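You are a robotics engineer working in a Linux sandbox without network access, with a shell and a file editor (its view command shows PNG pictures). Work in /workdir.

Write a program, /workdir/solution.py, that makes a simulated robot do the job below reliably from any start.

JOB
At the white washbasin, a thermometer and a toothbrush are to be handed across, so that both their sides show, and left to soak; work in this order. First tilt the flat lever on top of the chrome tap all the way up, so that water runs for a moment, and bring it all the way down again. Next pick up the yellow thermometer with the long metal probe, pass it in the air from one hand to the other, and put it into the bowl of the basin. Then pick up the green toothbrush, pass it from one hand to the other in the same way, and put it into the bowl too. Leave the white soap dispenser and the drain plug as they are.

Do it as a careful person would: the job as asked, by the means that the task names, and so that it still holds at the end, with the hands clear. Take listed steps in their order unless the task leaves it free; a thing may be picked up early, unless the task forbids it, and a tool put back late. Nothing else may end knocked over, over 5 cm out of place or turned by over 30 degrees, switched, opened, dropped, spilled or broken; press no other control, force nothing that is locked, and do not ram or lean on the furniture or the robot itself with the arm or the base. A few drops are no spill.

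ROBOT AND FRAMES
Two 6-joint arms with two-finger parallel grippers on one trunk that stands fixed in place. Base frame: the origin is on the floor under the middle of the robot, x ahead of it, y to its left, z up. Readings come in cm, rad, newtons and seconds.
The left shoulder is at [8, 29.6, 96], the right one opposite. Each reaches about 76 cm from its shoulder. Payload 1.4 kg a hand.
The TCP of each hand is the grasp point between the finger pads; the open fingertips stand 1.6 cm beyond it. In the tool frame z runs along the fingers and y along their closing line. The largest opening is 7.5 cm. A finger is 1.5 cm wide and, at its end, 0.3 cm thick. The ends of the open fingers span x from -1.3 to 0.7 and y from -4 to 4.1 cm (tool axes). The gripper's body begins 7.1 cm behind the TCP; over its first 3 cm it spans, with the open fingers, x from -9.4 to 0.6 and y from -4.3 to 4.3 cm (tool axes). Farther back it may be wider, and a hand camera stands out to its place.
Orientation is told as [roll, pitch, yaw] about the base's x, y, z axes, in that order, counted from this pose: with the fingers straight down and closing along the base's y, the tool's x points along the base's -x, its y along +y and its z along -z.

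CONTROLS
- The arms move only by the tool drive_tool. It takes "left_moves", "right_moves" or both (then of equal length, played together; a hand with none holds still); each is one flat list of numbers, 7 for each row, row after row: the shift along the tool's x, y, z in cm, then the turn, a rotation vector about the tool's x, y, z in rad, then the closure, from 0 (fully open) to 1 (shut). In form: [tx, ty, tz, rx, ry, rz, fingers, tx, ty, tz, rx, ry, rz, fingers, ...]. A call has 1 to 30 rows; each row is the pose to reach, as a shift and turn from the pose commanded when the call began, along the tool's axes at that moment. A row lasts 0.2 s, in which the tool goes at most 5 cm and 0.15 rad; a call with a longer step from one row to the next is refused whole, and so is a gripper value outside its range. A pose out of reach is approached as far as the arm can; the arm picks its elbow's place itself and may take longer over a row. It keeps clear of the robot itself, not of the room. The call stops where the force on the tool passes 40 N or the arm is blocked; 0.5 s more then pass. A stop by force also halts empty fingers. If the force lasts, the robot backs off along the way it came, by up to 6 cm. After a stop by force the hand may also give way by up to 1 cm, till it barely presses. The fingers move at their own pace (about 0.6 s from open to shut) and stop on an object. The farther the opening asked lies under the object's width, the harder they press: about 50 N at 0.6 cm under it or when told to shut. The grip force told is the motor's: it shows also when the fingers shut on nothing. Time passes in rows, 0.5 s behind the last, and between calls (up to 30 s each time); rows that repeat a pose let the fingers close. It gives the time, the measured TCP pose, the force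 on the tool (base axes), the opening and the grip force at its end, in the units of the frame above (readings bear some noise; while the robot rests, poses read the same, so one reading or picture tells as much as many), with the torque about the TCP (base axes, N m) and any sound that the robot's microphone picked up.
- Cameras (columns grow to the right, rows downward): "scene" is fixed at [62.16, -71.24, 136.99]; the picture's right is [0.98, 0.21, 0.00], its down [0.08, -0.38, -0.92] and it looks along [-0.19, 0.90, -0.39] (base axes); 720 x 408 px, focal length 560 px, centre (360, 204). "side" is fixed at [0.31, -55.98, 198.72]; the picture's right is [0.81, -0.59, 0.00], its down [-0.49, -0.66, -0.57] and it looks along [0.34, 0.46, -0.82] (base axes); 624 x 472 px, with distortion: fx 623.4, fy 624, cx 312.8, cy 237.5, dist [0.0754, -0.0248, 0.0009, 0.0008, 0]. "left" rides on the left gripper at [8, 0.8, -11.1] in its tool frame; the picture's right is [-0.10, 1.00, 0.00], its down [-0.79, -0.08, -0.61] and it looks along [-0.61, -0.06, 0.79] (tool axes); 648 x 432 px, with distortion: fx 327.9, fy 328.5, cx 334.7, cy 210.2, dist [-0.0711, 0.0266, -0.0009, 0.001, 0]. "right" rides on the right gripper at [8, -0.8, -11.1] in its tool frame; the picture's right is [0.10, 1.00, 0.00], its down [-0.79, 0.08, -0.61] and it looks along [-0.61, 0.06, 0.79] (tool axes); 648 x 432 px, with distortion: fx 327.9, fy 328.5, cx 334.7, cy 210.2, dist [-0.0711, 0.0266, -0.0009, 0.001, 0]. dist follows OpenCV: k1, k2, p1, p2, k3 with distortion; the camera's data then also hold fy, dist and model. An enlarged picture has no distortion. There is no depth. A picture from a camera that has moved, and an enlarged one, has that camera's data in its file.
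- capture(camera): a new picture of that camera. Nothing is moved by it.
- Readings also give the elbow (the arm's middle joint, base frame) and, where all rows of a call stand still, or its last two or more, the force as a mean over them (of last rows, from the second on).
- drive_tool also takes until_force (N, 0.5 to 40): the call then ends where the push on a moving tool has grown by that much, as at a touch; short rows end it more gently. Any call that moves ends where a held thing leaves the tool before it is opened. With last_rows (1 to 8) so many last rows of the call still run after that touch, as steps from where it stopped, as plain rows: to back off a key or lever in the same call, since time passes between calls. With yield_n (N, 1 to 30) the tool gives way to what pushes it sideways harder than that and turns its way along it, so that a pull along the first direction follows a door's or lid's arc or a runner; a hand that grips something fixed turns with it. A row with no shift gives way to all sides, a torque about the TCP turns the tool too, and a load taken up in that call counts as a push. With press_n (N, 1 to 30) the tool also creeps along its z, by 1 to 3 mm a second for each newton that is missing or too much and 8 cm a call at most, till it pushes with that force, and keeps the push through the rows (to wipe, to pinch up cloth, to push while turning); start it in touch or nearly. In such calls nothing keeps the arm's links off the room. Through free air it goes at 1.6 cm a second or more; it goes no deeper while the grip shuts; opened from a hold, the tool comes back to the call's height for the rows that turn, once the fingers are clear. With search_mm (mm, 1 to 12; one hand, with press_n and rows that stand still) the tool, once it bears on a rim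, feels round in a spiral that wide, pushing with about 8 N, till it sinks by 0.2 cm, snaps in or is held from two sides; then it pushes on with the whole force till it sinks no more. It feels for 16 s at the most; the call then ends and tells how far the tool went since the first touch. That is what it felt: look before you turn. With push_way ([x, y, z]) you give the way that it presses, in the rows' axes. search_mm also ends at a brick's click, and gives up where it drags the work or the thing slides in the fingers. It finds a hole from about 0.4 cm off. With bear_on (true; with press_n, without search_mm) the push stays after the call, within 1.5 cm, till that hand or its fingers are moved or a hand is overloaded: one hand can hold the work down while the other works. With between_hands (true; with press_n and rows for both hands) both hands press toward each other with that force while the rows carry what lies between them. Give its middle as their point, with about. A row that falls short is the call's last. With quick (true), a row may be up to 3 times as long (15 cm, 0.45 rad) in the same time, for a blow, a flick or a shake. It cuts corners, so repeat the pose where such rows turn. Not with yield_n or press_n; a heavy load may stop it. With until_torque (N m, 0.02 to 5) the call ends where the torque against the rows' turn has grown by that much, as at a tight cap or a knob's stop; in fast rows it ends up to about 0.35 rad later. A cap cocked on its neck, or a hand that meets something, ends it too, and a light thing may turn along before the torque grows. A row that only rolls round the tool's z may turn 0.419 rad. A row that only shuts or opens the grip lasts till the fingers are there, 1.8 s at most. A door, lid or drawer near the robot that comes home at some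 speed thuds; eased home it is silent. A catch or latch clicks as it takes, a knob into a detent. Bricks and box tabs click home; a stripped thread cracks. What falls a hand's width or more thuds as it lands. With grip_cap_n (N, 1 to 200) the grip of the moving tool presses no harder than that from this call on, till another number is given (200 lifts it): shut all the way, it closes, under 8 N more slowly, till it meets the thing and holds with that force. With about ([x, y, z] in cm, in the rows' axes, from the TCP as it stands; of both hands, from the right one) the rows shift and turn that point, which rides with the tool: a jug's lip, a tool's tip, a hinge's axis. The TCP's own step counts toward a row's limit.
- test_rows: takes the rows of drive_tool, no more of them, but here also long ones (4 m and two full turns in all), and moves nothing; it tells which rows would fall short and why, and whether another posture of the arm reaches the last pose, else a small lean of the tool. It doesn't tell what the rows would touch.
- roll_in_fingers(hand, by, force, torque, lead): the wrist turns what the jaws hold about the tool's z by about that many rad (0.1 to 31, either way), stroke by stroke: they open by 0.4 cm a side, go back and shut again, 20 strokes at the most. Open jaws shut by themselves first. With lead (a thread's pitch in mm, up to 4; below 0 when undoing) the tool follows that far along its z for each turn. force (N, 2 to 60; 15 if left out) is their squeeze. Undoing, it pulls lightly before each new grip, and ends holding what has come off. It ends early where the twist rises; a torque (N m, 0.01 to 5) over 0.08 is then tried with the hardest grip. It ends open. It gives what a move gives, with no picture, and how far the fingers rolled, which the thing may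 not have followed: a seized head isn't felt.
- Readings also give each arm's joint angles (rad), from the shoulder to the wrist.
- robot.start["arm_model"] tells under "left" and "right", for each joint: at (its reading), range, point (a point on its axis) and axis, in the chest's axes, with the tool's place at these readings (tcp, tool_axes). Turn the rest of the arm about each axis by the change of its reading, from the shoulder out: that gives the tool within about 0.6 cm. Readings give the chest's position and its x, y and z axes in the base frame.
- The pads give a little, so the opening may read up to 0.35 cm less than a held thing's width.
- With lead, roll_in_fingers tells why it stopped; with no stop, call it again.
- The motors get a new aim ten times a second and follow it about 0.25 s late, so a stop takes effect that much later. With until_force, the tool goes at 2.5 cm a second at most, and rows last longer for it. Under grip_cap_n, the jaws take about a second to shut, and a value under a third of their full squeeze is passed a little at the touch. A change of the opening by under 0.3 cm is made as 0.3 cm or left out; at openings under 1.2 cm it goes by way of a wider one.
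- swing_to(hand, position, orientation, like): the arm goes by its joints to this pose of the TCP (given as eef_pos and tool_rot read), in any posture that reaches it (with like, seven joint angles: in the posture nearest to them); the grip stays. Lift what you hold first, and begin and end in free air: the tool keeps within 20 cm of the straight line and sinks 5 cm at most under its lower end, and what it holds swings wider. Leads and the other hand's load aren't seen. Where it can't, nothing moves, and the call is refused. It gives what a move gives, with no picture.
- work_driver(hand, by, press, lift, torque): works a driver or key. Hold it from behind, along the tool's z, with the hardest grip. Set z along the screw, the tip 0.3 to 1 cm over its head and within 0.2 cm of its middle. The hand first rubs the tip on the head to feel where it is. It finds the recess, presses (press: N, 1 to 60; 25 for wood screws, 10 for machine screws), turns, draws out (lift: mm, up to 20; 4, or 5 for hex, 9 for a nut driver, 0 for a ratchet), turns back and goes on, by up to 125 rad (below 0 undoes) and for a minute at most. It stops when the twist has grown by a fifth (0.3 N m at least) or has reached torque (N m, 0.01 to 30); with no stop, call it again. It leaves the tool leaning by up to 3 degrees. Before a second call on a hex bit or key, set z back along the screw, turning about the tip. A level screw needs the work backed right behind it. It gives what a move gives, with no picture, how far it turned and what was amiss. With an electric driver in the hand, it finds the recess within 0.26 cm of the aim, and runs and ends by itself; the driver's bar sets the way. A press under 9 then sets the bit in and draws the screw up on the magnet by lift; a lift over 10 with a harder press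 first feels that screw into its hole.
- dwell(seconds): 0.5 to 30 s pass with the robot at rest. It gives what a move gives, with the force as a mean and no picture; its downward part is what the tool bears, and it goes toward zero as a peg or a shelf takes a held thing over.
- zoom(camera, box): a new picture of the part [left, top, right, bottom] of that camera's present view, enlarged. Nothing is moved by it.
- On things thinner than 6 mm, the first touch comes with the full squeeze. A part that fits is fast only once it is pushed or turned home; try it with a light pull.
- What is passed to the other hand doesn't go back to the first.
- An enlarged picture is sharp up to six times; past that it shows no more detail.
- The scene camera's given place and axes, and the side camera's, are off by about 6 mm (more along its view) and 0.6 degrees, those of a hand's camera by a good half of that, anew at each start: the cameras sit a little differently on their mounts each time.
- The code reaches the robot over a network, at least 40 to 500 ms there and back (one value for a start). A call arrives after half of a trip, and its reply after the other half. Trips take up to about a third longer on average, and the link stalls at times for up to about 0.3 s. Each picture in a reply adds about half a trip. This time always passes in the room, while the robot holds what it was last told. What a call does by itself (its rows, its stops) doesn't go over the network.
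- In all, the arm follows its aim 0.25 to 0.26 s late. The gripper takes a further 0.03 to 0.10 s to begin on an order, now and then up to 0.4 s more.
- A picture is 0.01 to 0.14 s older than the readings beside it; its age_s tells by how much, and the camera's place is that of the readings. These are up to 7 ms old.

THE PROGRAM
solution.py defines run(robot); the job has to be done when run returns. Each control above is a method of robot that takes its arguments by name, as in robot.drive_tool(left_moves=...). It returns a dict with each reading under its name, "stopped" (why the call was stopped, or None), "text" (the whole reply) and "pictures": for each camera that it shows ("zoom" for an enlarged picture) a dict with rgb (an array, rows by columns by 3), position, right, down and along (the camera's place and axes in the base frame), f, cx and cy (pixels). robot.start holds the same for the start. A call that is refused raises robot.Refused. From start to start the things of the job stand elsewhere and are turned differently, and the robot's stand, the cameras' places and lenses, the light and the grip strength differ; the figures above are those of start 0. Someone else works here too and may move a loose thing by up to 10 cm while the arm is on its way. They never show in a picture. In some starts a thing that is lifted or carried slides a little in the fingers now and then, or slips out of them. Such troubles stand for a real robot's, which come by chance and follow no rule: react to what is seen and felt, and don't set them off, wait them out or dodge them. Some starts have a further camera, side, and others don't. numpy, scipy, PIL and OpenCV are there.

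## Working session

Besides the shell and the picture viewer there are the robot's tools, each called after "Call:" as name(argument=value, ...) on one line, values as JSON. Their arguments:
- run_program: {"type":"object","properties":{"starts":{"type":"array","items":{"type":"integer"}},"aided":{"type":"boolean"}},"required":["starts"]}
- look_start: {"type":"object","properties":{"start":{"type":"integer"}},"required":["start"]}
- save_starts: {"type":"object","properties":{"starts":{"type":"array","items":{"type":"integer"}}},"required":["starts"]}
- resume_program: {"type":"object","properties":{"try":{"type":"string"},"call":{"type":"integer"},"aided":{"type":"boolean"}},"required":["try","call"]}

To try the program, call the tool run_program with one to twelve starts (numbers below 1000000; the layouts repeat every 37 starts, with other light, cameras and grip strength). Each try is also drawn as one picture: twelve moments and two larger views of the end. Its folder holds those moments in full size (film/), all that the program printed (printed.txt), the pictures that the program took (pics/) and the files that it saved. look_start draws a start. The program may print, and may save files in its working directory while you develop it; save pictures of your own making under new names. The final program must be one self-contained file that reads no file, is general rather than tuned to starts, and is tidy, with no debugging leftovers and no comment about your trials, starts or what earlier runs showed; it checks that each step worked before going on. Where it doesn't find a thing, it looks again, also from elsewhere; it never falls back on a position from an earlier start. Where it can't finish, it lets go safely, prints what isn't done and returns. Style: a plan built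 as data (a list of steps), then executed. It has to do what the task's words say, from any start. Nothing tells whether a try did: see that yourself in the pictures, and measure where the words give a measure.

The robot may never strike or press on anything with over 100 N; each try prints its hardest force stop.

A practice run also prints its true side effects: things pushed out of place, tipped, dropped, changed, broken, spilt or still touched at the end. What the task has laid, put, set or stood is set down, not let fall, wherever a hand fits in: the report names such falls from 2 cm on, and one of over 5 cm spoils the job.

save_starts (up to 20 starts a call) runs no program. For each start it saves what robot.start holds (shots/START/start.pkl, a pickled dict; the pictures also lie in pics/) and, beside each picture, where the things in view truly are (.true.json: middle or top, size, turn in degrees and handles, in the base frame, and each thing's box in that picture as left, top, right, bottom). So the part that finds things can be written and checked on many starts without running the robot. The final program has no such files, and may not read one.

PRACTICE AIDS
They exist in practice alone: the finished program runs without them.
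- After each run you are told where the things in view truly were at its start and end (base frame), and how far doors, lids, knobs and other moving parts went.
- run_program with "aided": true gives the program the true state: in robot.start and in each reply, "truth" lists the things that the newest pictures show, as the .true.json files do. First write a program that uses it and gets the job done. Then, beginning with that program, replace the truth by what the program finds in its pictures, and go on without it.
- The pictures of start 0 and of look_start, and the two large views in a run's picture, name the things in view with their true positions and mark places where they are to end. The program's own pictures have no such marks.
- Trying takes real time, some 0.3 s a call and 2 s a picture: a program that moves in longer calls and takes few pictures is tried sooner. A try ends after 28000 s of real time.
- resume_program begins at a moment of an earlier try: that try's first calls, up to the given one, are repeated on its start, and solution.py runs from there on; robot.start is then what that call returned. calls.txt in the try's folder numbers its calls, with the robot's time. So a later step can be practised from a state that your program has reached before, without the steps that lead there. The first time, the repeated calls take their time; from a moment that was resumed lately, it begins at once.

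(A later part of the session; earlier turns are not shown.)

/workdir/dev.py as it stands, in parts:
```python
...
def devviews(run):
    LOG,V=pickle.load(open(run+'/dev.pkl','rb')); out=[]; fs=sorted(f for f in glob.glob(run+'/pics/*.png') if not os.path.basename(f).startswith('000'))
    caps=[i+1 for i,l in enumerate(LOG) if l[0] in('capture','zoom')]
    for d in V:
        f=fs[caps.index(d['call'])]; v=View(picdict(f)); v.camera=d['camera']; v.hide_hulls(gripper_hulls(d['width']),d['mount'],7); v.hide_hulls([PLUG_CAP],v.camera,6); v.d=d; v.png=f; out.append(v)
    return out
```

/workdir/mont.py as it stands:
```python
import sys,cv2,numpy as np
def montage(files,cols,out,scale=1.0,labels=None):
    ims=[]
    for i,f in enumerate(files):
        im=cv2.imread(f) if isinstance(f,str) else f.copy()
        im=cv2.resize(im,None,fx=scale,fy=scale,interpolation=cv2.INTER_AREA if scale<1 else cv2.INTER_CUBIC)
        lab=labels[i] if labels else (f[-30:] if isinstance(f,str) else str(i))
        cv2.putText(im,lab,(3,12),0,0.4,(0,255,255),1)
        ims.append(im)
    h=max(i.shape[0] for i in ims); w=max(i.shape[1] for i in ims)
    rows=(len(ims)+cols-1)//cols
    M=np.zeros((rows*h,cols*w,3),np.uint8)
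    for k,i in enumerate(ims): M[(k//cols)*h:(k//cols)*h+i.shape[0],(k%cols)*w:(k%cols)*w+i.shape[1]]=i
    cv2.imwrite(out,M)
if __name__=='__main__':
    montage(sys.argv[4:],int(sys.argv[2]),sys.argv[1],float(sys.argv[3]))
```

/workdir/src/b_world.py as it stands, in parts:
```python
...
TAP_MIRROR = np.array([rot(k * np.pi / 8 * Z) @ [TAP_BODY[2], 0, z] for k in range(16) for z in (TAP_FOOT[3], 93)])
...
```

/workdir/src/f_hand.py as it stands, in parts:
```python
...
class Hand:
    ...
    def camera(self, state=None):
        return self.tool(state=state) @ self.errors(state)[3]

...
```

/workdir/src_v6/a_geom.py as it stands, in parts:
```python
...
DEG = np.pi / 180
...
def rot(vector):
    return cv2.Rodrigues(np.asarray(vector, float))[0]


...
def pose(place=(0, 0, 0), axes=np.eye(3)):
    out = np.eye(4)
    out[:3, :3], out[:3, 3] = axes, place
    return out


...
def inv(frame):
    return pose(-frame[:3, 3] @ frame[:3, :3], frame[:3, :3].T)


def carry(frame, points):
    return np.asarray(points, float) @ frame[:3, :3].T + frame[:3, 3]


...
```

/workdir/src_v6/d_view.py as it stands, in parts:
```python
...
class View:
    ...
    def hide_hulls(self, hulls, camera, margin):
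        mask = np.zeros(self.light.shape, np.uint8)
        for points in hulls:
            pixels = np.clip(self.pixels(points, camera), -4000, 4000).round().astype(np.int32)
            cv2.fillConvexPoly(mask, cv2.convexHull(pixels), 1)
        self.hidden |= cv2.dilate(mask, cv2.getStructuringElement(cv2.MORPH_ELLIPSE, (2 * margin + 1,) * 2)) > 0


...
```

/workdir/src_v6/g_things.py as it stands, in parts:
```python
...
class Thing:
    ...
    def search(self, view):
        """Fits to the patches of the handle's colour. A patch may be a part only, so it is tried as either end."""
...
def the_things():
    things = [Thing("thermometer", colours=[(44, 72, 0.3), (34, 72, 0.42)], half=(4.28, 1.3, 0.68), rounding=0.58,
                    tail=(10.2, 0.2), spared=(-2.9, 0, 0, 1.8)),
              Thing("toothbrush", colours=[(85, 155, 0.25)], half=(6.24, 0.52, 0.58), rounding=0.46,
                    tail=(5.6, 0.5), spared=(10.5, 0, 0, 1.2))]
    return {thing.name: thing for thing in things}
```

View /workdir/v/b.png

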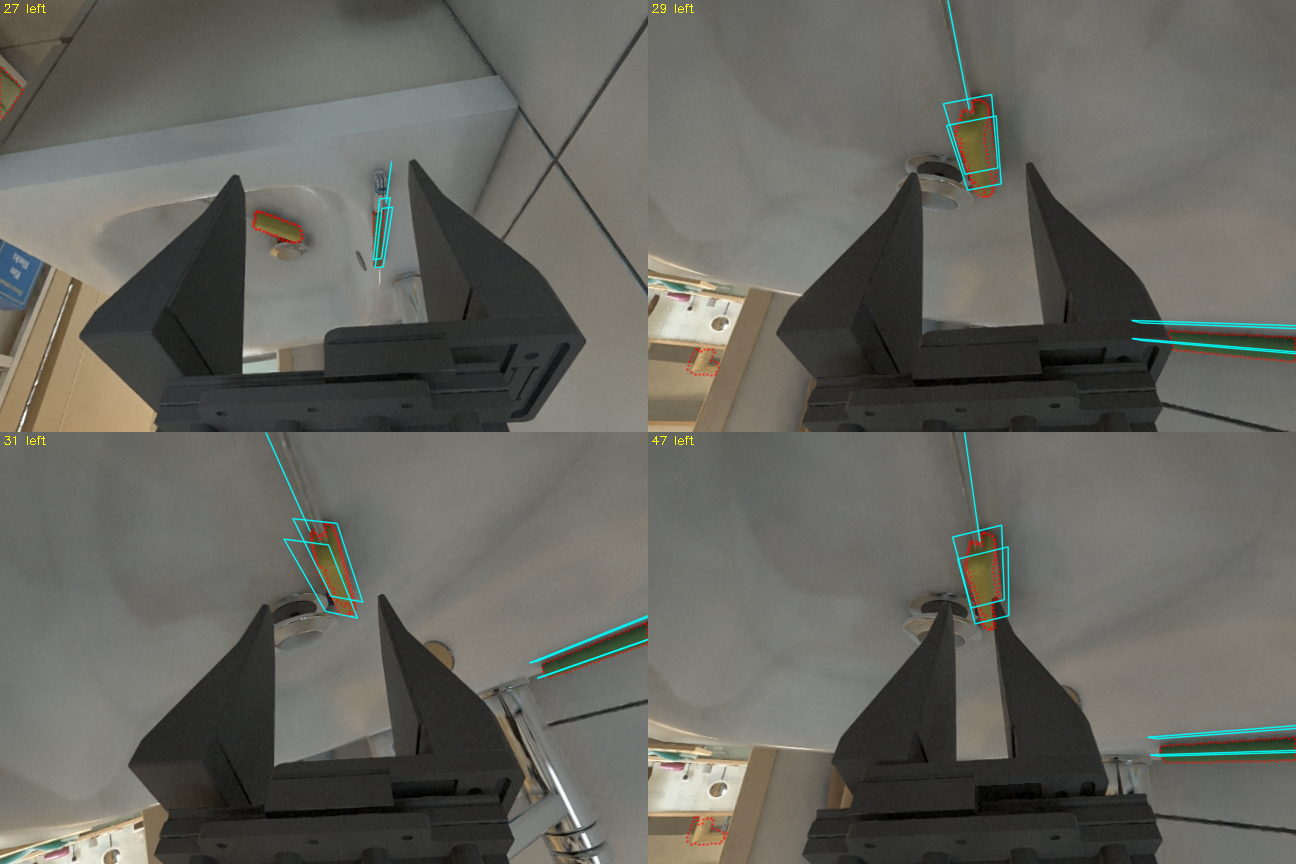

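View /workdir/v/c.png

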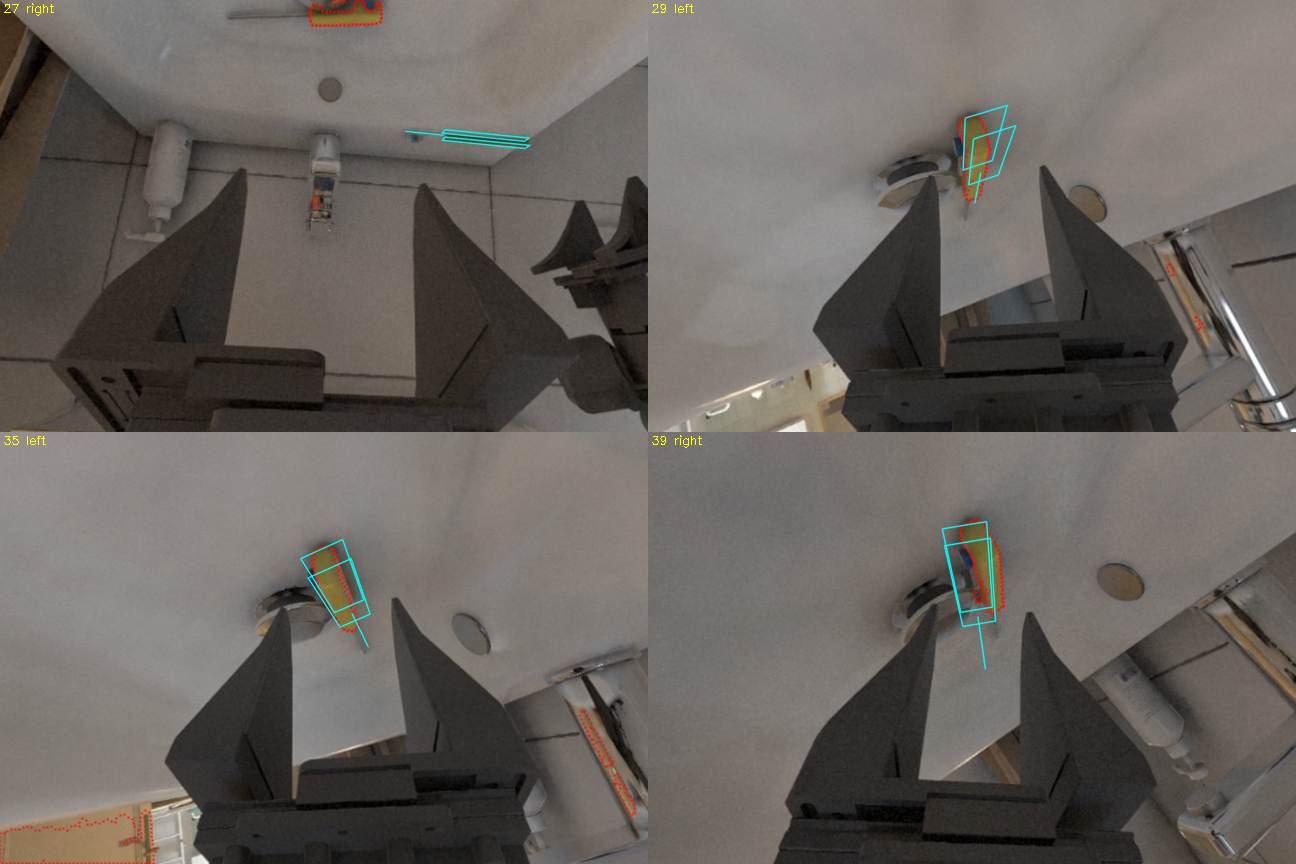

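View /workdir/v/a.png

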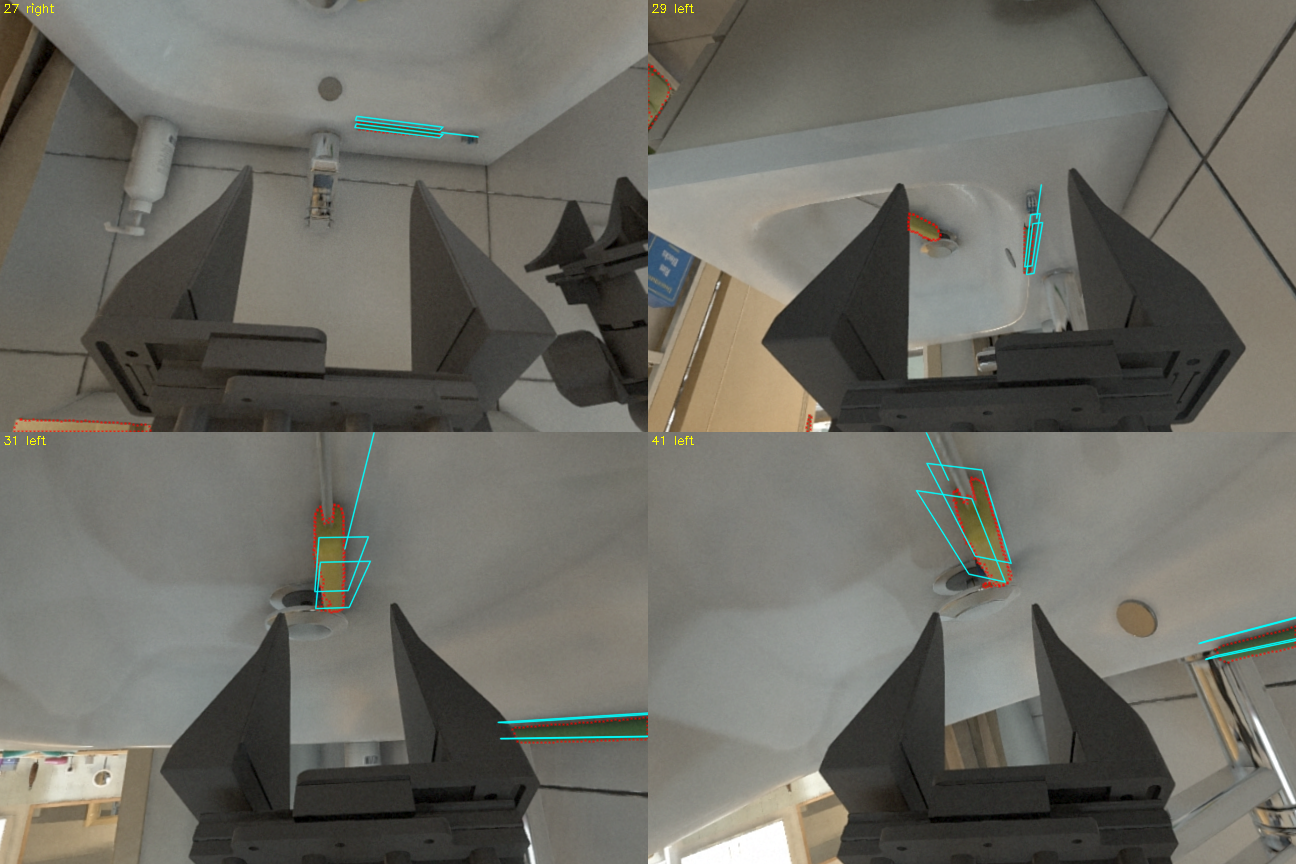

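```bash
cd /workdir
cat > t61.py <<'E'
"""t61 RUNS: flat and on-edge fits of the lying thermometer, from scratch"""
from dev import *
import sys
for run in sys.argv[1:]:
    out=[]; seen=set()
    for v in devviews(run):
        d=v.d; T=d['truth']; t=T.get('bath thermometer')
        if not t or d['things']['thermometer'][1] is not None or 'basin tap collar' not in T or t['centre'][2]>80: continue
        key=tuple(np.round(d['tool'][:3,3]/2))
        if key in seen or len(seen)>6: continue
        seen.add(key)
        B=inv(pose([*T['basin tap collar']['centre'][:2],0],rot(T['washbasin']['yaw']*DEG*Z))); a=B[:3,:3]@rot(t['yaw']*DEG*Z)@X; mid=carry(B,t['centre'])-5.1*a
        v.hide_hulls([TAP_MIRROR],v.camera,3); s=f"{d['call']}{d['hand'][0]} t{t['tilt']} d{np.linalg.norm(v.camera[:3,3]-mid):.0f}"
        for edge in (0,1):
            th=the_things()['thermometer']
            if edge: th.half=th.half[[0,2,1]]
            f=max(filter(None,th.search(v)),key=lambda e:e[1],default=None)
            s+=' | '+('--' if f is None else f"{f[1]:.2f} e{np.linalg.norm((f[0][:3,3]-mid)[:2]):.1f} r{np.arcsin(f[0][2,1])/DEG:.0f}")
        if '-- | --' not in s: out.append(s)
    print(run[5:],'\n   '+'\n   '.join(out))
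E
(python3 t61.py runs/026_start214 runs/026_start280 runs/026_start281 runs/020_start230 > o1.txt 2>&1 & python3 t61.py runs/026_start23? runs/026_start28[234] runs/020_start22[2-6] > o2.txt 2>&1; wait); cat o1.txt o2.txt
```

```text
026_start214 
   27l t96 d50 | 0.95 e0.3 r16 | 1.00 e0.3 r4
   29l t96 d21 | 0.75 e0.6 r-35 | 1.00 e0.5 r11
   31l t96 d21 | -- | 1.00 e0.3 r8
   39l t96 d21 | -- | 1.00 e0.4 r-5
   45l t96 d50 | 0.92 e0.2 r15 | 0.99 e0.2 r5
026_start280 
   29l t92 d50 | 0.72 e2.3 r3 | 0.81 e0.3 r4
   31l t92 d19 | -- | 1.00 e0.8 r-3
   37l t92 d50 | 0.85 e0.5 r5 | 0.86 e0.4 r5
   39l t92 d21 | 0.83 e1.4 r34 | 0.97 e0.3 r1
   41l t92 d17 | 0.70 e2.1 r-22 | 1.00 e0.5 r3
026_start281 
   27r t96 d45 | 0.89 e0.2 r1 | 0.92 e0.5 r-5
   29l t96 d23 | 0.65 e3.9 r9 | 0.82 e1.8 r-2
   35l t96 d23 | 0.67 e1.7 r22 | 0.98 e0.7 r5
   39r t96 d21 | 0.74 e1.1 r-3 | 0.99 e1.3 r-1
   47r t96 d45 | 0.90 e0.3 r-1 | 0.91 e0.6 r-2
   57l t96 d22 | 0.72 e2.8 r15 | 0.94 e0.8 r7
   63l t96 d23 | -- | 1.00 e0.8 r7
020_start230 
   29r t69 d44 | 0.75 e0.5 r-19 | 0.83 e0.6 r-8
   31r t69 d22 | -- | 0.91 e0.8 r3
   34r t69 d44 | 0.76 e0.6 r-18 | 0.83 e0.4 r-2
   48r t69 d21 | 0.70 e0.9 r-10 | 0.86 e0.7 r-5
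   54l t69 d22 | 0.82 e1.2 r-37 | 0.99 e1.7 r11
   60r t69 d21 | 0.95 e0.7 r-48 | 1.00 e0.2 r28
   64r t69 d21 | 0.88 e1.7 r-49 | 0.92 e0.3 r-21
026_start230 
   29l t7 d52 | 0.84 e0.3 r-1 | 0.82 e0.7 r-5
   31l t7 d23 | 0.94 e0.6 r-5 | 0.74 e0.6 r26
   33l t7 d21 | 0.96 e0.4 r-5 | 0.73 e1.0 r32
   38l t7 d23 | 0.92 e0.5 r-5 | 0.74 e0.6 r-38
   69r t174 d20 | 1.00 e0.1 r-5 | 0.85 e0.9 r-46
026_start233 
   27l t174 d49 | 0.90 e0.3 r11 | 0.90 e0.9 r-29
   29l t174 d18 | 0.96 e0.8 r1 | 0.81 e0.3 r56
   31l t174 d21 | 0.95 e1.0 r2 | 0.85 e0.4 r-54
   33l t174 d18 | 0.96 e0.9 r-2 | 0.82 e0.3 r-49
   61r t5 d19 | 1.00 e0.8 r-5 | 0.91 e0.3 r-37
026_start282 
   29l t176 d49 | 0.90 e1.7 r11 | 0.88 e1.6 r-1
   31l t176 d19 | 1.00 e0.3 r-0 | 0.84 e0.3 r-39
   33l t176 d21 | 1.00 e0.4 r2 | 0.86 e0.3 r65
   37l t176 d18 | 1.00 e0.7 r2 | 0.88 e4.0 r-1
   65r t6 d19 | 1.00 e0.2 r7 | 0.86 e0.7 r-32
026_start283 
   30r t6 d39 | 0.97 e0.1 r-1 | 0.93 e0.2 r-34
   33l t6 d22 | 1.00 e0.1 r0 | 0.83 e0.9 r49
   36l t6 d19 | 1.00 e0.2 r-1 | 0.79 e1.9 r39
   65r t174 d20 | 0.99 e0.5 r4 | 0.90 e0.4 r43
026_start284 
   25r t6 d46 | 0.99 e0.1 r0 | 1.00 e0.9 r-6
   27l t6 d19 | 1.00 e0.2 r2 | 0.97 e3.2 r2
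   31l t6 d23 | 1.00 e0.1 r0 | 0.95 e5.0 r-4
   35l t6 d21 | 0.98 e0.3 r1 | 0.94 e4.9 r1
   65r t175 d20 | 1.00 e0.1 r-4 | 0.83 e0.7 r-49
020_start222 
   27r t174 d44 | 0.80 e0.3 r4 | 0.73 e0.8 r-4
   29l t174 d21 | 1.00 e0.3 r6 | 0.71 e2.9 r-21
   33l t174 d19 | 0.95 e0.3 r7 | 0.73 e2.8 r-19
   64r t5 d20 | 1.00 e0.2 r-4 | 0.90 e0.9 r-39
020_start223 
   29r t7 d38 | 1.00 e0.3 r-1 | 0.94 e0.1 r-30
   32l t7 d21 | 1.00 e0.5 r-5 | 0.89 e0.6 r-44
   34l t7 d18 | 1.00 e0.4 r-5 | 0.87 e0.7 r39
   63r t174 d18 | 1.00 e0.5 r-4 | 0.91 e0.9 r43
020_start224 
   27l t7 d51 | 0.82 e0.2 r3 | 0.82 e0.4 r7
   29l t7 d22 | 1.00 e0.4 r4 | 0.80 e1.4 r39
   33l t7 d19 | 1.00 e0.1 r-4 | 0.82 e2.0 r42
   63r t174 d19 | 0.99 e0.5 r5 | 0.90 e0.4 r42
020_start225 
   27r t157 d42 | 0.84 e1.6 r-17 | 0.77 e1.6 r54
   29l t157 d19 | 1.00 e0.4 r11 | 1.00 e0.4 r-55
   32l t157 d21 | 1.00 e0.3 r16 | 1.00 e0.4 r-62
   35l t157 d18 | 1.00 e0.1 r16 | 1.00 e0.1 r-61
   64r t5 d20 | 1.00 e0.8 r-5 | 0.95 e1.2 r-47
020_start226 
   28l t172 d51 | 0.89 e0.9 r12 | 0.86 e0.5 r-2
   30l t172 d21 | 1.00 e0.0 r5 | 0.83 e0.5 r52
   33l t172 d19 | 0.98 e0.1 r-8 | 0.87 e5.4 r4
   61r t4 d19 | 0.97 e0.2 r-5 | 0.93 e0.7 r-28
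```

```bash
cd /workdir && ls && wc -l src/*.py
```

```text
__pycache__
ba.pkl
base.py
build.sh
cr.py
dev.py
devtail.py
dry.py
dry_old.py
e1.py
e2.py
e3.py
ed.py
ev.sh
fits.pkl
gm.py
grid.py
hv.py
lib.py
mont.py
o.txt
o1.txt
o2.txt
old
pics
pv.py
runs
sh7.sh
shots
solution.py
src
src_v1
src_v2
src_v3
src_v4
src_v5
src_v6
start0
summ.py
t1.py
t10.py
t11.py
t12.py
t13.py
t14.py
t15.py
t16.py
t17.py
t18.py
t19.py
t2.py
t20.py
t21.py
t22.py
t23.py
t24.py
t25.py
t26.py
t27.py
t28.py
t29.py
t3.py
t30.py
t31.py
t32.py
t33.py
t34.py
t35.py
t36.py
t37.py
t38.py
t39.py
t4.py
t40.py
t41.py
t42.py
t43.py
t44.py
t45.py
t46.py
t47.py
t48.py
t49.py
t5.py
t50.py
t51.py
t52.pkl
t52.py
t53.py
t54.py
t55.py
t56.py
t57.py
t58.py
t59.py
t6.py
t60.py
t61.py
t7.py
t8.py
t9.py
v
views.pkl
wrap1.py
x1.py
x2.py
x3.py
x4.py
x5.py
x6.py
x7.py
  118 src/a_geom.py
   49 src/b_world.py
  125 src/c_arm.py
  151 src/d_view.py
  138 src/e_locate.py
  331 src/f_hand.py
  181 src/g_things.py
  114 src/h_tap.py
  252 src/i_pick.py
  178 src/j_pass.py
   62 src/k_run.py
 1699 total
```

```bash
cd /workdir && cat src/g_things.py
```

```text
# ---------------------------------------------------------------- the things

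class Thing:
    """A coloured handle with a thin tail. Its frame lies in the handle's middle, with x towards the tail."""

    # How far a guess of the pose may be off, along and about the thing's axes.
    ON_DECK = np.array([3, 2, 0.15, 3 * DEG, 1.5 * DEG, 0.5])
    IN_BOWL = np.array([3, 2, 0.6, 15 * DEG, 8 * DEG, 0.5])
    IN_HAND = np.array([1.5, 0.15, 0.4, 12 * DEG, 10 * DEG, 3 * DEG])
    OFFERED = np.array([1.0, 0.8, 0.7, 1.5 * DEG, 6 * DEG, 6 * DEG])

    def __init__(self, name, colours, half, rounding, tail, spared):
        self.name, self.colours = name, colours  # each colour: lowest hue, highest hue, least saturation
        self.half, self.rounding = np.array(half), rounding  # the handle's half sizes, and the radius of its edges
        self.tail = tail  # length and radius
        self.spared = np.array([spared])  # a ball round the part that mustn't be pressed: the button, the bristles
        self.pose, self.tail_votes = None, 0.0  # while it lies
        self.holder, self.grip = None, None  # while it is held: by which hand, and its pose in that hand's tool frame
        self.taker = None  # the hand that it has been passed to
        self.missed = []  # tool poses at which a step with it didn't work

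    def balls(self, frame):
        length, width, height = self.half
        sides = [rod([height - length, y, 0], [length - height, y, 0], height, 9)
                 for y in np.array([-1, 1]) * max(width - height, 0)]
        tail = rod([length, 0, 0], [length + self.tail[0], 0, 0], self.tail[1], 9)
        return carry_balls(frame, np.concatenate([*sides, tail]))

    def resting(self, middle, way):
        """The pose in which the thing lies with its handle's middle over this place and its tail along this way."""
        way, pitches = unit(way * [1, 1, 0]), np.linspace(-0.6, 0.6, 61)
        balls = self.balls(np.eye(4))
        axes = np.outer(np.cos(pitches), way) + np.outer(np.sin(pitches), Z)
        points = middle * [1, 1, 0] + balls[:, :1] * axes[:, None] + balls[:, 1:2] * np.cross(Z, way)
        heights = (surface_height(points) + balls[:, 3] - points[..., 2]).max(1)
        best = np.argmin(heights + np.sin(pitches))
        return pose([*middle[:2], heights[best]], axes_from(np.cross(axes[best], np.cross(Z, way)), axes[best]))

    def outlines(self, view):
        """The outlines of the patches that have the handle's colour, the largest first."""
        if self.name not in view.patches:
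            hue, saturation, value = view.tints
            found = []
            for low, high, least in self.colours:
                tinted = (hue > low) & (hue < high) & (value > 0.12)
                core = ndimage.binary_opening(tinted & (saturation > least), np.ones((3, 3)))
                mask = np.uint8(ndimage.binary_dilation(core, iterations=3) & tinted & (saturation > 0.66 * least))
                found += cv2.findContours(mask, cv2.RETR_EXTERNAL, cv2.CHAIN_APPROX_NONE)[0]
            found = sorted(found, key=cv2.contourArea, reverse=True)[:30]
            view.patches[self.name] = [each[:, 0].astype(float) for each in found if cv2.contourArea(each) > 40]
        return view.patches[self.name]

    def grazing(self, frame, view, pixels):
        """By how much the rays through these pixels pass outside the handle (below 0: through it)."""
        camera = inv(frame) @ view.camera
        rays, eye = view.rays(pixels) @ camera[:3, :3].T, camera[:3, 3]
        nearest = -(rays[:, 1:] @ eye[1:]) / np.maximum((rays[:, 1:] ** 2).sum(1), 1e-3)
        points = eye + rays[:, None] * (np.maximum(nearest, 3)[:, None] + np.linspace(-2.5, 2.5, 41))[..., None]
        return box_distance(points, self.rounding - self.half, self.half - self.rounding).min(1) - self.rounding

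    def sight(self, view, frame, within):
        """The patches about the handle at this pose: the view, their free outer pixels and their hull, or None."""
        outlines = self.outlines(view)
        gaps = [np.percentile(self.grazing(frame, view, outline[::3]), [35, 90]) for outline in outlines]
        close = [outline for outline, gap in zip(outlines, gaps) if gap[0] < within and gap[1] < 3.5 * within]
        if not close:
            return None
        pixels = np.concatenate(close)
        hull = cv2.convexHull(pixels.astype(np.float32))
        pixels = pixels[view.shows(pixels) & (depth_inside(hull, pixels) < 2)]
        return (view, pixels[::1 + len(pixels) // 160], hull) if len(pixels) >= 30 else None

    def fit(self, guess, slack, views):
        """The pose near a guess that these views show, and how well they bear it out (up to 1). None if they don't."""
        def gaps(change):
            frame = guess @ twist(change[:6])
            return np.concatenate([self.grazing(frame, view, pixels) for view, pixels, _ in sights]) - change[6]

        def misses(change):
            gap = gaps(change) / scale
            soft = np.where(gap < 0, -np.sqrt(np.log1p(gap ** 2)), np.sqrt(4 * np.log1p(gap ** 2 / 4)))
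            return np.r_[soft * np.sqrt(30 * len(sights) / len(soft)), change / slack]

        change, slack = np.zeros(7), np.r_[slack, 0.04]  # a twist, and by how much the outline seems swollen
        for within, scale in ((1.2, 0.6), (0.5, 0.2), (0.3, 0.08)):
            sights = list(filter(None, (self.sight(view, guess @ twist(change[:6]), within) for view in views)))
            if not sights:
                return None
            change = least_squares(misses, change, lambda at: slopes(lambda by: misses(at + by), 7)[1],
                                   x_scale=slack, max_nfev=12).x
        frame, covered = guess @ twist(change[:6]), []
        for view, _, hull in sights:
            spine = view.pixels(carry(frame, np.outer(np.linspace(-0.92, 0.92, 24), X) * self.half[0]))
            covered += list(depth_inside(hull, spine[view.shows(spine)]) > -2)
        explained = np.mean(np.abs(gaps(change)) < 0.17)
        if explained < 0.7 or sum(covered) < max(6, 0.65 * len(covered)) or np.abs(change / slack).max() > 5:
            return None
        return frame, explained * np.mean(covered) * (0.7 + 0.3 * min(1, sum(covered) / 24))

    def tail_vote(self, view, frame):
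        """How much more plainly edges run on from the handle's +x end than from its -x end."""
        signs = []
        for way in (1, -1):
            steps = np.outer(way * (self.half[0] + np.linspace(0.8, self.tail[0] - 0.5, 30)), X)
            run = complex(*np.diff(view.pixels(carry(frame, steps[[0, 3]])), axis=0)[0])
            along = blur((view.edges * -np.conj(run / abs(run)) ** 2).real.astype(np.float32), 0.7)
            pixels = np.array([view.pixels(carry(frame, steps + np.outer(y + lean * np.linspace(0, 1, 30), Y)))
                               for y in np.linspace(-1, 1, 9) * (self.tail[1] + 0.15) for lean in (-0.3, 0, 0.3)])
            shown = view.shows(pixels).all(0)
            signs.append(sample(along, pixels)[:, shown].mean(1).max() if shown.sum() > 6 else np.nan)
        return np.subtract(*np.nan_to_num(signs, nan=0.35)) * (0.5 if np.isnan(signs).any() else 1)

    def blue_vote(self, view, frame):
        """How much more blue (in cm2) is seen where the button or the bristles belong than at the other end."""
        hue, saturation, _ = view.tints
        rays = view.rays(np.argwhere((np.abs(hue - 213) < 18) & (saturation > 0.25) & ~view.hidden)[:, ::-1])
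        places = [carry(inv(view.camera) @ each, self.spared[0, :3]) for each in (frame, frame @ TURNED)]
        areas = [np.sum(np.linalg.norm(np.cross(rays, at), axis=1) < 1.7) * (at @ at) for at in places]
        return np.clip(np.subtract(*areas) / np.prod(view.focal), -1, 1)

    def oriented(self, frame, vote):
        """The pose, or the pose turned end for end, as the votes so far have it."""
        votes = self.tail_votes + vote
        self.tail_votes = abs(votes)
        return frame @ TURNED if votes < 0 else frame

    def fit_lying(self, middle, way, view):
        guess = self.resting(middle, way)
        return self.fit(guess, self.ON_DECK if guess[2, 3] > DECK else self.IN_BOWL, [view])

    def search(self, view):
        """Fits to the patches of the handle's colour. A patch may be a part only, so it is tried as either end."""
        patches = [(outline[::2], on_basin(view, outline[::2], self.half[2])) for outline in self.outlines(view)]
        for points in [points for outline, points in patches if len(points) > 0.7 * len(outline)][:5]:
            middle = points.mean(0)
            way = np.linalg.svd((points - middle) * [1, 1, 0], full_matrices=False)[2][0]
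            along = (points - middle) @ way
            for shift in {round(along.min() + self.half[0]), round(along.max() - self.half[0])}:
                for sign in (1,) if middle[2] > DECK else (1, -1):
                    yield self.fit_lying(middle + shift * way, sign * way, view)

    def spot(self, view):
        """Learn from a view where the thing lies. Tells whether the view shows it, and steeply enough to place it."""
        known = self.pose
        fit = None if known is None else self.fit_lying(known[:3, 3], known[:3, 0], view)
        if fit is None or fit[1] < 0.7:
            fit = max(filter(None, [fit, *self.search(view)]), key=lambda each: each[1], default=None)
        if fit is None or fit[1] < 0.6 or unit(view.camera[:3, 3] - fit[0][:3, 3])[2] < 0.25:
            return False
        frame = fit[0]
        if known is not None and frame[:3, 0] @ known[:3, 0] < 0:
            frame = frame @ TURNED
        if known is None or apart(frame, known)[0] > 1.5:
            self.tail_votes = 0.0 if known is None else min(self.tail_votes, 0.25)
        self.pose = self.oriented(frame, self.tail_vote(view, frame) + self.blue_vote(view, frame))
        return True


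TURNED = pose(axes=rot(np.pi * Z))


def depth_inside(hull, pixels):
    return np.array([cv2.pointPolygonTest(hull, (float(x), float(y)), True) for x, y in pixels])


def on_basin(view, pixels, lift):
    """Where those of the rays through these pixels that meet the basin come within the lift of its surface."""
    heights = np.linspace(min(DECK, view.camera[2, 3] - 3), DECK - BOWL_DEPTH, 60)
    tracks = np.stack([view.on_level(pixels, height + lift) for height in heights], 1)
    points = tracks[np.arange(len(tracks)), np.argmax(tracks[..., 2] - lift < surface_height(tracks) + 0.1, axis=1)]
    return points[((tracks[:, 0, :2] > RIM_LOW - 1) & (tracks[:, 0, :2] < RIM_HIGH + 1)).all(1)]


def the_things():
    things = [Thing("thermometer", colours=[(44, 72, 0.3), (34, 72, 0.42)], half=(4.28, 1.3, 0.68), rounding=0.58,
                    tail=(10.2, 0.2), spared=(-2.9, 0, 0, 1.8)),
              Thing("toothbrush", colours=[(85, 155, 0.25)], half=(6.24, 0.52, 0.58), rounding=0.46,
                    tail=(5.6, 0.5), spared=(10.5, 0, 0, 1.2))]
    return {thing.name: thing for thing in things}
```

```bash
cd /workdir && cat src/i_pick.py
```

```text
# ---------------------------------------------------------------- picking up

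def grasp(offset, depth, lean, sign=1, roll=0, turn=0):
    """A tool pose in a thing's frame: from above, with the camera towards its +x or -x end and leaning that way.

    The handle's axis passes between the fingers at this offset from its middle, and at this depth beyond the TCP.
    """
    axes = rot(turn * DEG * Z) @ rot(roll * DEG * X) @ axes_from(-Z, sign * X) @ rot(-lean * DEG * Y)
    return pose(offset * X - depth * axes[:, 2], axes)


def landed(tool, balls):
    """The tool's pose, raised or lowered till these balls (in its frame) just touch the basin."""
    balls = carry_balls(tool, balls)
    return shifted(tool, np.max(surface_height(balls[:, :3]) + balls[:, 3] - balls[:, 2]) * Z)


def crowding(hand, tool, opening, others):
    """A cost for how close the gripper is to the room, the basin and other things, with its fingertips down.

    The camera stands out, so it also needs room on its way in and out.
    """
    balls = np.r_[gripper_balls(opening, hand.side), [camera_ball(hand.side, behind) for behind in (2, 4, 6)]]
    upper, balls = balls[:, 2] < -2, carry_balls(tool, balls)
    room, basin, things = Cell.gaps(balls, others)
    gaps = [room.min(), basin[upper].min()]
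    return lack([*gaps, things.min()], [0.9, 1.2, 1.0]) + 10 * (min(gaps) < 0.05)


def shallowness(thing, tool, opening):
    """0 where both fingertips come down to the thing's underside, 1 where one only just reaches its top."""
    corners = [[[x, y * opening / 2, FINGER_TIP] for x in (-FINGER_EDGE, FINGER_EDGE)] for y in (-1, 1)]
    return max(0, 0.5 + carry(inv(thing.pose) @ tool, corners)[..., 2].min(1).max() / (2 * thing.half[2]))


def arm_cost(hand, tools, others, least=0.8):
    """A cost for the arm's postures at these tool poses; inf if it can't take one of them with the least gap."""
    cost = 0.0
    for q in map(hand.solve, tools):
        gaps = [0] if q is None else hand.cell.room(hand.links(q), others)
        if min(gaps) < least:
            return np.inf
        cost += (hand.awkwardness(q) + lack(gaps, 3.0)) / len(tools)
    return cost


def missed_before(thing, tool):
    """A cost for a tool pose like one that didn't work."""
    return 0.6 * sum(np.all(np.less(apart(tool, each), [2.5, 14 * DEG])) for each in thing.missed)


def cheapest(options, further_cost):
    """Of options (cost, ...), the one whose cost and further cost are least together. None if none will do."""
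    best, least = None, 10.0
    for option in sorted(options, key=lambda each: each[0]):
        if option[0] >= least:
            break
        total = option[0] + further_cost(*option[1:])
        if total < least:
            best, least = option[1:], total
    return best


def in_bowl(thing):
    return thing.pose is not None and thing.balls(thing.pose)[:, 2].max() < DECK - 2


def best_grasp(hand, thing, options):
    """Of options (cost, tool, opening), the grasp in the thing's frame and the opening that suit the arm, or None."""
    others = hand.cell.obstacles(hand, but=thing)
    best = cheapest(options, lambda tool, _: arm_cost(hand, [backed(tool, by) for by in (-1.5, 6)], others))
    return None if best is None else (inv(thing.pose) @ best[0], best[1])


def plan_pick(cell, thing, hand):
    """The grasp and the opening with which this hand best picks the thing up, or None."""
    lying, options = cell.lying(but=thing), []
    shares = [-0.45, 0.45] + ([] if thing.taker is None else [0.1]) + ([-0.78, 0.78] if in_bowl(thing) else [])
    leans, rolls, turns = (10, 22, 33, 42), (0, 6, -6, 11, -11, 14, -14, 17, -17, 21, -21), (-9, 0, 9)
    for share, lean, sign, roll, turn, play in itertools.product(shares, leans, (1, -1), rolls, turns, (2.2, 1.6, 1.2)):
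        opening = round(2 * thing.half[1] + play, 1)
        grip = grasp(share * thing.half[0], 1.1, lean, sign, roll, turn)
        tool = landed(thing.pose @ grip, gripper_balls(opening, hand.side))
        cost = (roll / 25) ** 2 + (turn / 9) ** 2 / play + ((lean - 27) / 30) ** 2 + 0.4 * (2.2 - play) ** 2
        cost += 0.15 * (share * sign < 0) + 0.5 * (abs(share) > 0.5) + missed_before(thing, tool)
        cost += 2.5 * shallowness(thing, tool, opening) ** 2 + 3 * crowding(hand, tool, opening, lying)
        options.append((cost, tool, opening))
    return best_grasp(hand, thing, options)


def handle_room(thing, by=0.0):
    """How far the handle, shifted by so much, lies from the wall, the tap and the plug."""
    spine = carry(thing.pose, np.outer(np.linspace(-1, 1, 7), thing.half[0] * X))
    return room_distance(spine + by).min() - thing.half[1]


def way_out(thing):
    """The level way across the handle in which it gains room."""
    across = unit(thing.pose[:3, 1] * [1, 1, 0])
    return max(across, -across, key=lambda way: handle_room(thing, way))


def plan_drag(cell, thing, hand):
    """As plan_pick, for a thing with no room behind it: one fingertip is to come down on the edge of that side."""
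    lying, options, way, opening = cell.lying(but=thing), [], way_out(thing), 1.8
    rolls, bites = (0, 10, -10, 18, -18, 23, -23, 28, -28), (0, 0.2, 0.4, 0.6, 0.9)
    for share, lean, sign, roll, bite in itertools.product((0, 0.45), (10, 22, 33), (1, -1), rolls, bites):
        tool = thing.pose @ grasp(share * thing.half[0], 1.1, lean, sign, roll)
        tips = carry(tool, [[0, y * opening / 2, FINGER_TIP] for y in (-1, 1)]) - thing.pose[:3, 3]
        tool = shifted(tool, (bite - thing.half[1] - (tips @ way).min()) * way)
        tool = landed(tool, gripper_balls(opening, hand.side))
        cost = 3 * bite + (roll / 40) ** 2 + ((lean - 27) / 30) ** 2 + missed_before(thing, tool)
        options.append((cost + crowding(hand, tool, opening, lying), tool, opening))
    return best_grasp(hand, thing, options)


def close_in(hand, thing, grip, opening):
    """Bring the open fingers close over the thing, while watching it. Tells whether all still lies as planned."""
    planned, neighbours = thing.pose, hand.cell.lying(but=thing)
    if not hand.travel(backed(planned @ grip, 6), opening, margin=1.5):
        return False
    for distance in (3.0, None):
        if thing not in survey(hand):
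            thing.pose = None
            return False
        shift, turn = apart(thing.pose, planned)
        before = crowding(hand, thing.pose @ grip, opening, neighbours)
        now = crowding(hand, thing.pose @ grip, opening, hand.cell.lying(but=thing))
        if shift > 1.5 or turn > 10 * DEG or now > 2 * before + 0.3:
            return False
        if distance is not None and not hand.settle(backed(thing.pose @ grip, distance), within=0.15):
            return False
    return True


def draw_out(hand):
    """If part of the held thing is under the plug's cap, move it out from there by the shortest way."""
    thing = hand.load
    frame = hand.tool() @ thing.grip
    along = np.clip(carry(inv(frame), PLUG)[0], -thing.half[0], thing.half[0] + thing.tail[0])
    nearest = carry(frame, along * X) - PLUG
    radius = thing.half[1] if along < thing.half[0] + 1 else thing.tail[1]
    lacking = PLUG_RADIUS + radius + 0.8 - np.hypot(*nearest[:2])
    if nearest[2] < 0 < lacking:
        goal = shifted(hand.tool(), lacking * unit(nearest * [1, 1, 0]) + 0.5 * Z)
        hand.slide(goal, step=0.5, opening=0, push=NO_PUSH)


def lift(hand):
    """Raise the held thing off the basin, the way that has most room."""
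    others, balls = hand.cell.obstacles(hand), hand.balls()

    def cost(by):
        crowded = sum(lack(hand.cell.room(balls + [*share * by, 0], others), 2.5) for share in (0.3, 0.6, 1))
        return crowded + 0.02 * np.linalg.norm(by)

    ways = np.array(list(itertools.product((-2, -1, 0), (-2, -1, 0, 1, 2), (3.5,))))
    hand.slide(shifted(hand.tool(), min(ways, key=cost)), step=0.7, opening=0, push=NO_PUSH)


def pinch(hand, thing, **options):
    """Close the fingers on the thing's handle, and tell whether they hold it. If not, open them again.

    On a wide handle they are told to stop early, so that one finger alone can't shove it far.
    """
    before, width = hand.opening, 2 * thing.half[1]
    hand.set_opening(width - 0.7 if width > 2 else 0, **options)
    if -0.4 < hand.width - width < 0.7:
        return True
    hand.set_opening(before, push=NO_PUSH)
    return False


def take_up(hand, thing, grip):
    """Go down round the thing, shut the fingers, and lift it if they hold it."""
    tool = landed(thing.pose @ grip, gripper_balls(round(hand.width, 1), hand.side))
    hand.slide(backed(tool, -0.3), step=0.6)
    hand.drive([hand.q], push=-2.5 * Z, rest=2)
    if hand.tool()[2, 3] < tool[2, 3] + 0.8 and pinch(hand, thing, push=-2.5 * Z):
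        hand.hold(thing, thing.pose)
        draw_out(hand)
        lift(hand)
    else:
        hand.slide(backed(tool, 6), push=NO_PUSH)


def drag(hand, thing, grip):
    """Set a fingertip on the thing's far edge, and draw it to where it has room to be picked up.

    On the deck the finger feels its way down the wall; in the bowl it keeps off the plug.
    """
    tool, way = thing.pose @ grip, way_out(thing)
    feeling = NO_PUSH if in_bowl(thing) else -1.5 * way
    hand.slide(shifted(tool, 2.2 * Z), step=0.6, push=feeling)
    hand.slide(tool, step=0.4, push=feeling - 3 * Z, rest=2)
    hand.slide(shifted(tool, 2.5 * way), step=0.3, push=-3 * Z)
    hand.slide(backed(hand.tool(), 6), push=NO_PUSH)
    if thing not in survey(hand):
        thing.pose = None


def check_grip(hand):
    """See how the thing now sits in the fingers; it may have slid along them or swung between them. Gives the view."""
    thing, view = hand.load, hand.look()
    for swung, slid in ((0, 0), (0, -2), (0, 2), (-25, 0), (25, 0), (0, -4), (0, 4)):
        guess = hand.tool() @ pose(axes=rot(swung * DEG * Y)) @ thing.grip @ pose(slid * X)
        fit = thing.fit(guess, Thing.IN_HAND, [view])
        if fit is not None and fit[1] > 0.6:
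            thing.grip = inv(hand.tool()) @ thing.oriented(fit[0], thing.blue_vote(view, fit[0]))
            break
    return view


def choose(thing, methods, hands):
    """The first of these methods (planner, action) and hands that has a plan: hand, action, grasp, opening. Or None."""
    for (planner, action), hand in itertools.product(methods, hands):
        stand_by(hand.cell.other(hand))
        plan = planner(hand.cell, thing, hand)
        if plan is not None:
            return hand, action, *plan
    return None


def pick_up(cell, name):
    """Take the thing in a hand. One that is in the bowl after its pass stays there if its taker can't get at it."""
    thing = cell.things[name]
    for attempt in range(6):
        if thing.pose is None:
            look_for(cell, thing)
        soaking = thing.taker is not None and in_bowl(thing)
        methods, hands = [(plan_pick, take_up)], [thing.taker or cell.left]
        if not soaking:
            hands.append(cell.other(hands[0]))
            if handle_room(thing) < 1.5:
                methods.insert(0 if attempt == 3 else 1, (plan_drag, drag))
        choice = choose(thing, methods, hands)
        if choice is None and soaking:
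            return
        if choice is None:
            thing.pose = None
            raise Setback(f"no hand can get at the {name}")
        (hand, action, grip, opening), planned = choice, thing.pose
        if close_in(hand, thing, grip, opening):
            action(hand, thing, grip)
        if thing.holder is not None:
            check_grip(hand)
            return
        if thing.pose is None or apart(thing.pose, planned)[0] < 1.5:
            thing.missed.append(planned @ grip)
    raise Setback(f"the {name} couldn't be picked up")
```

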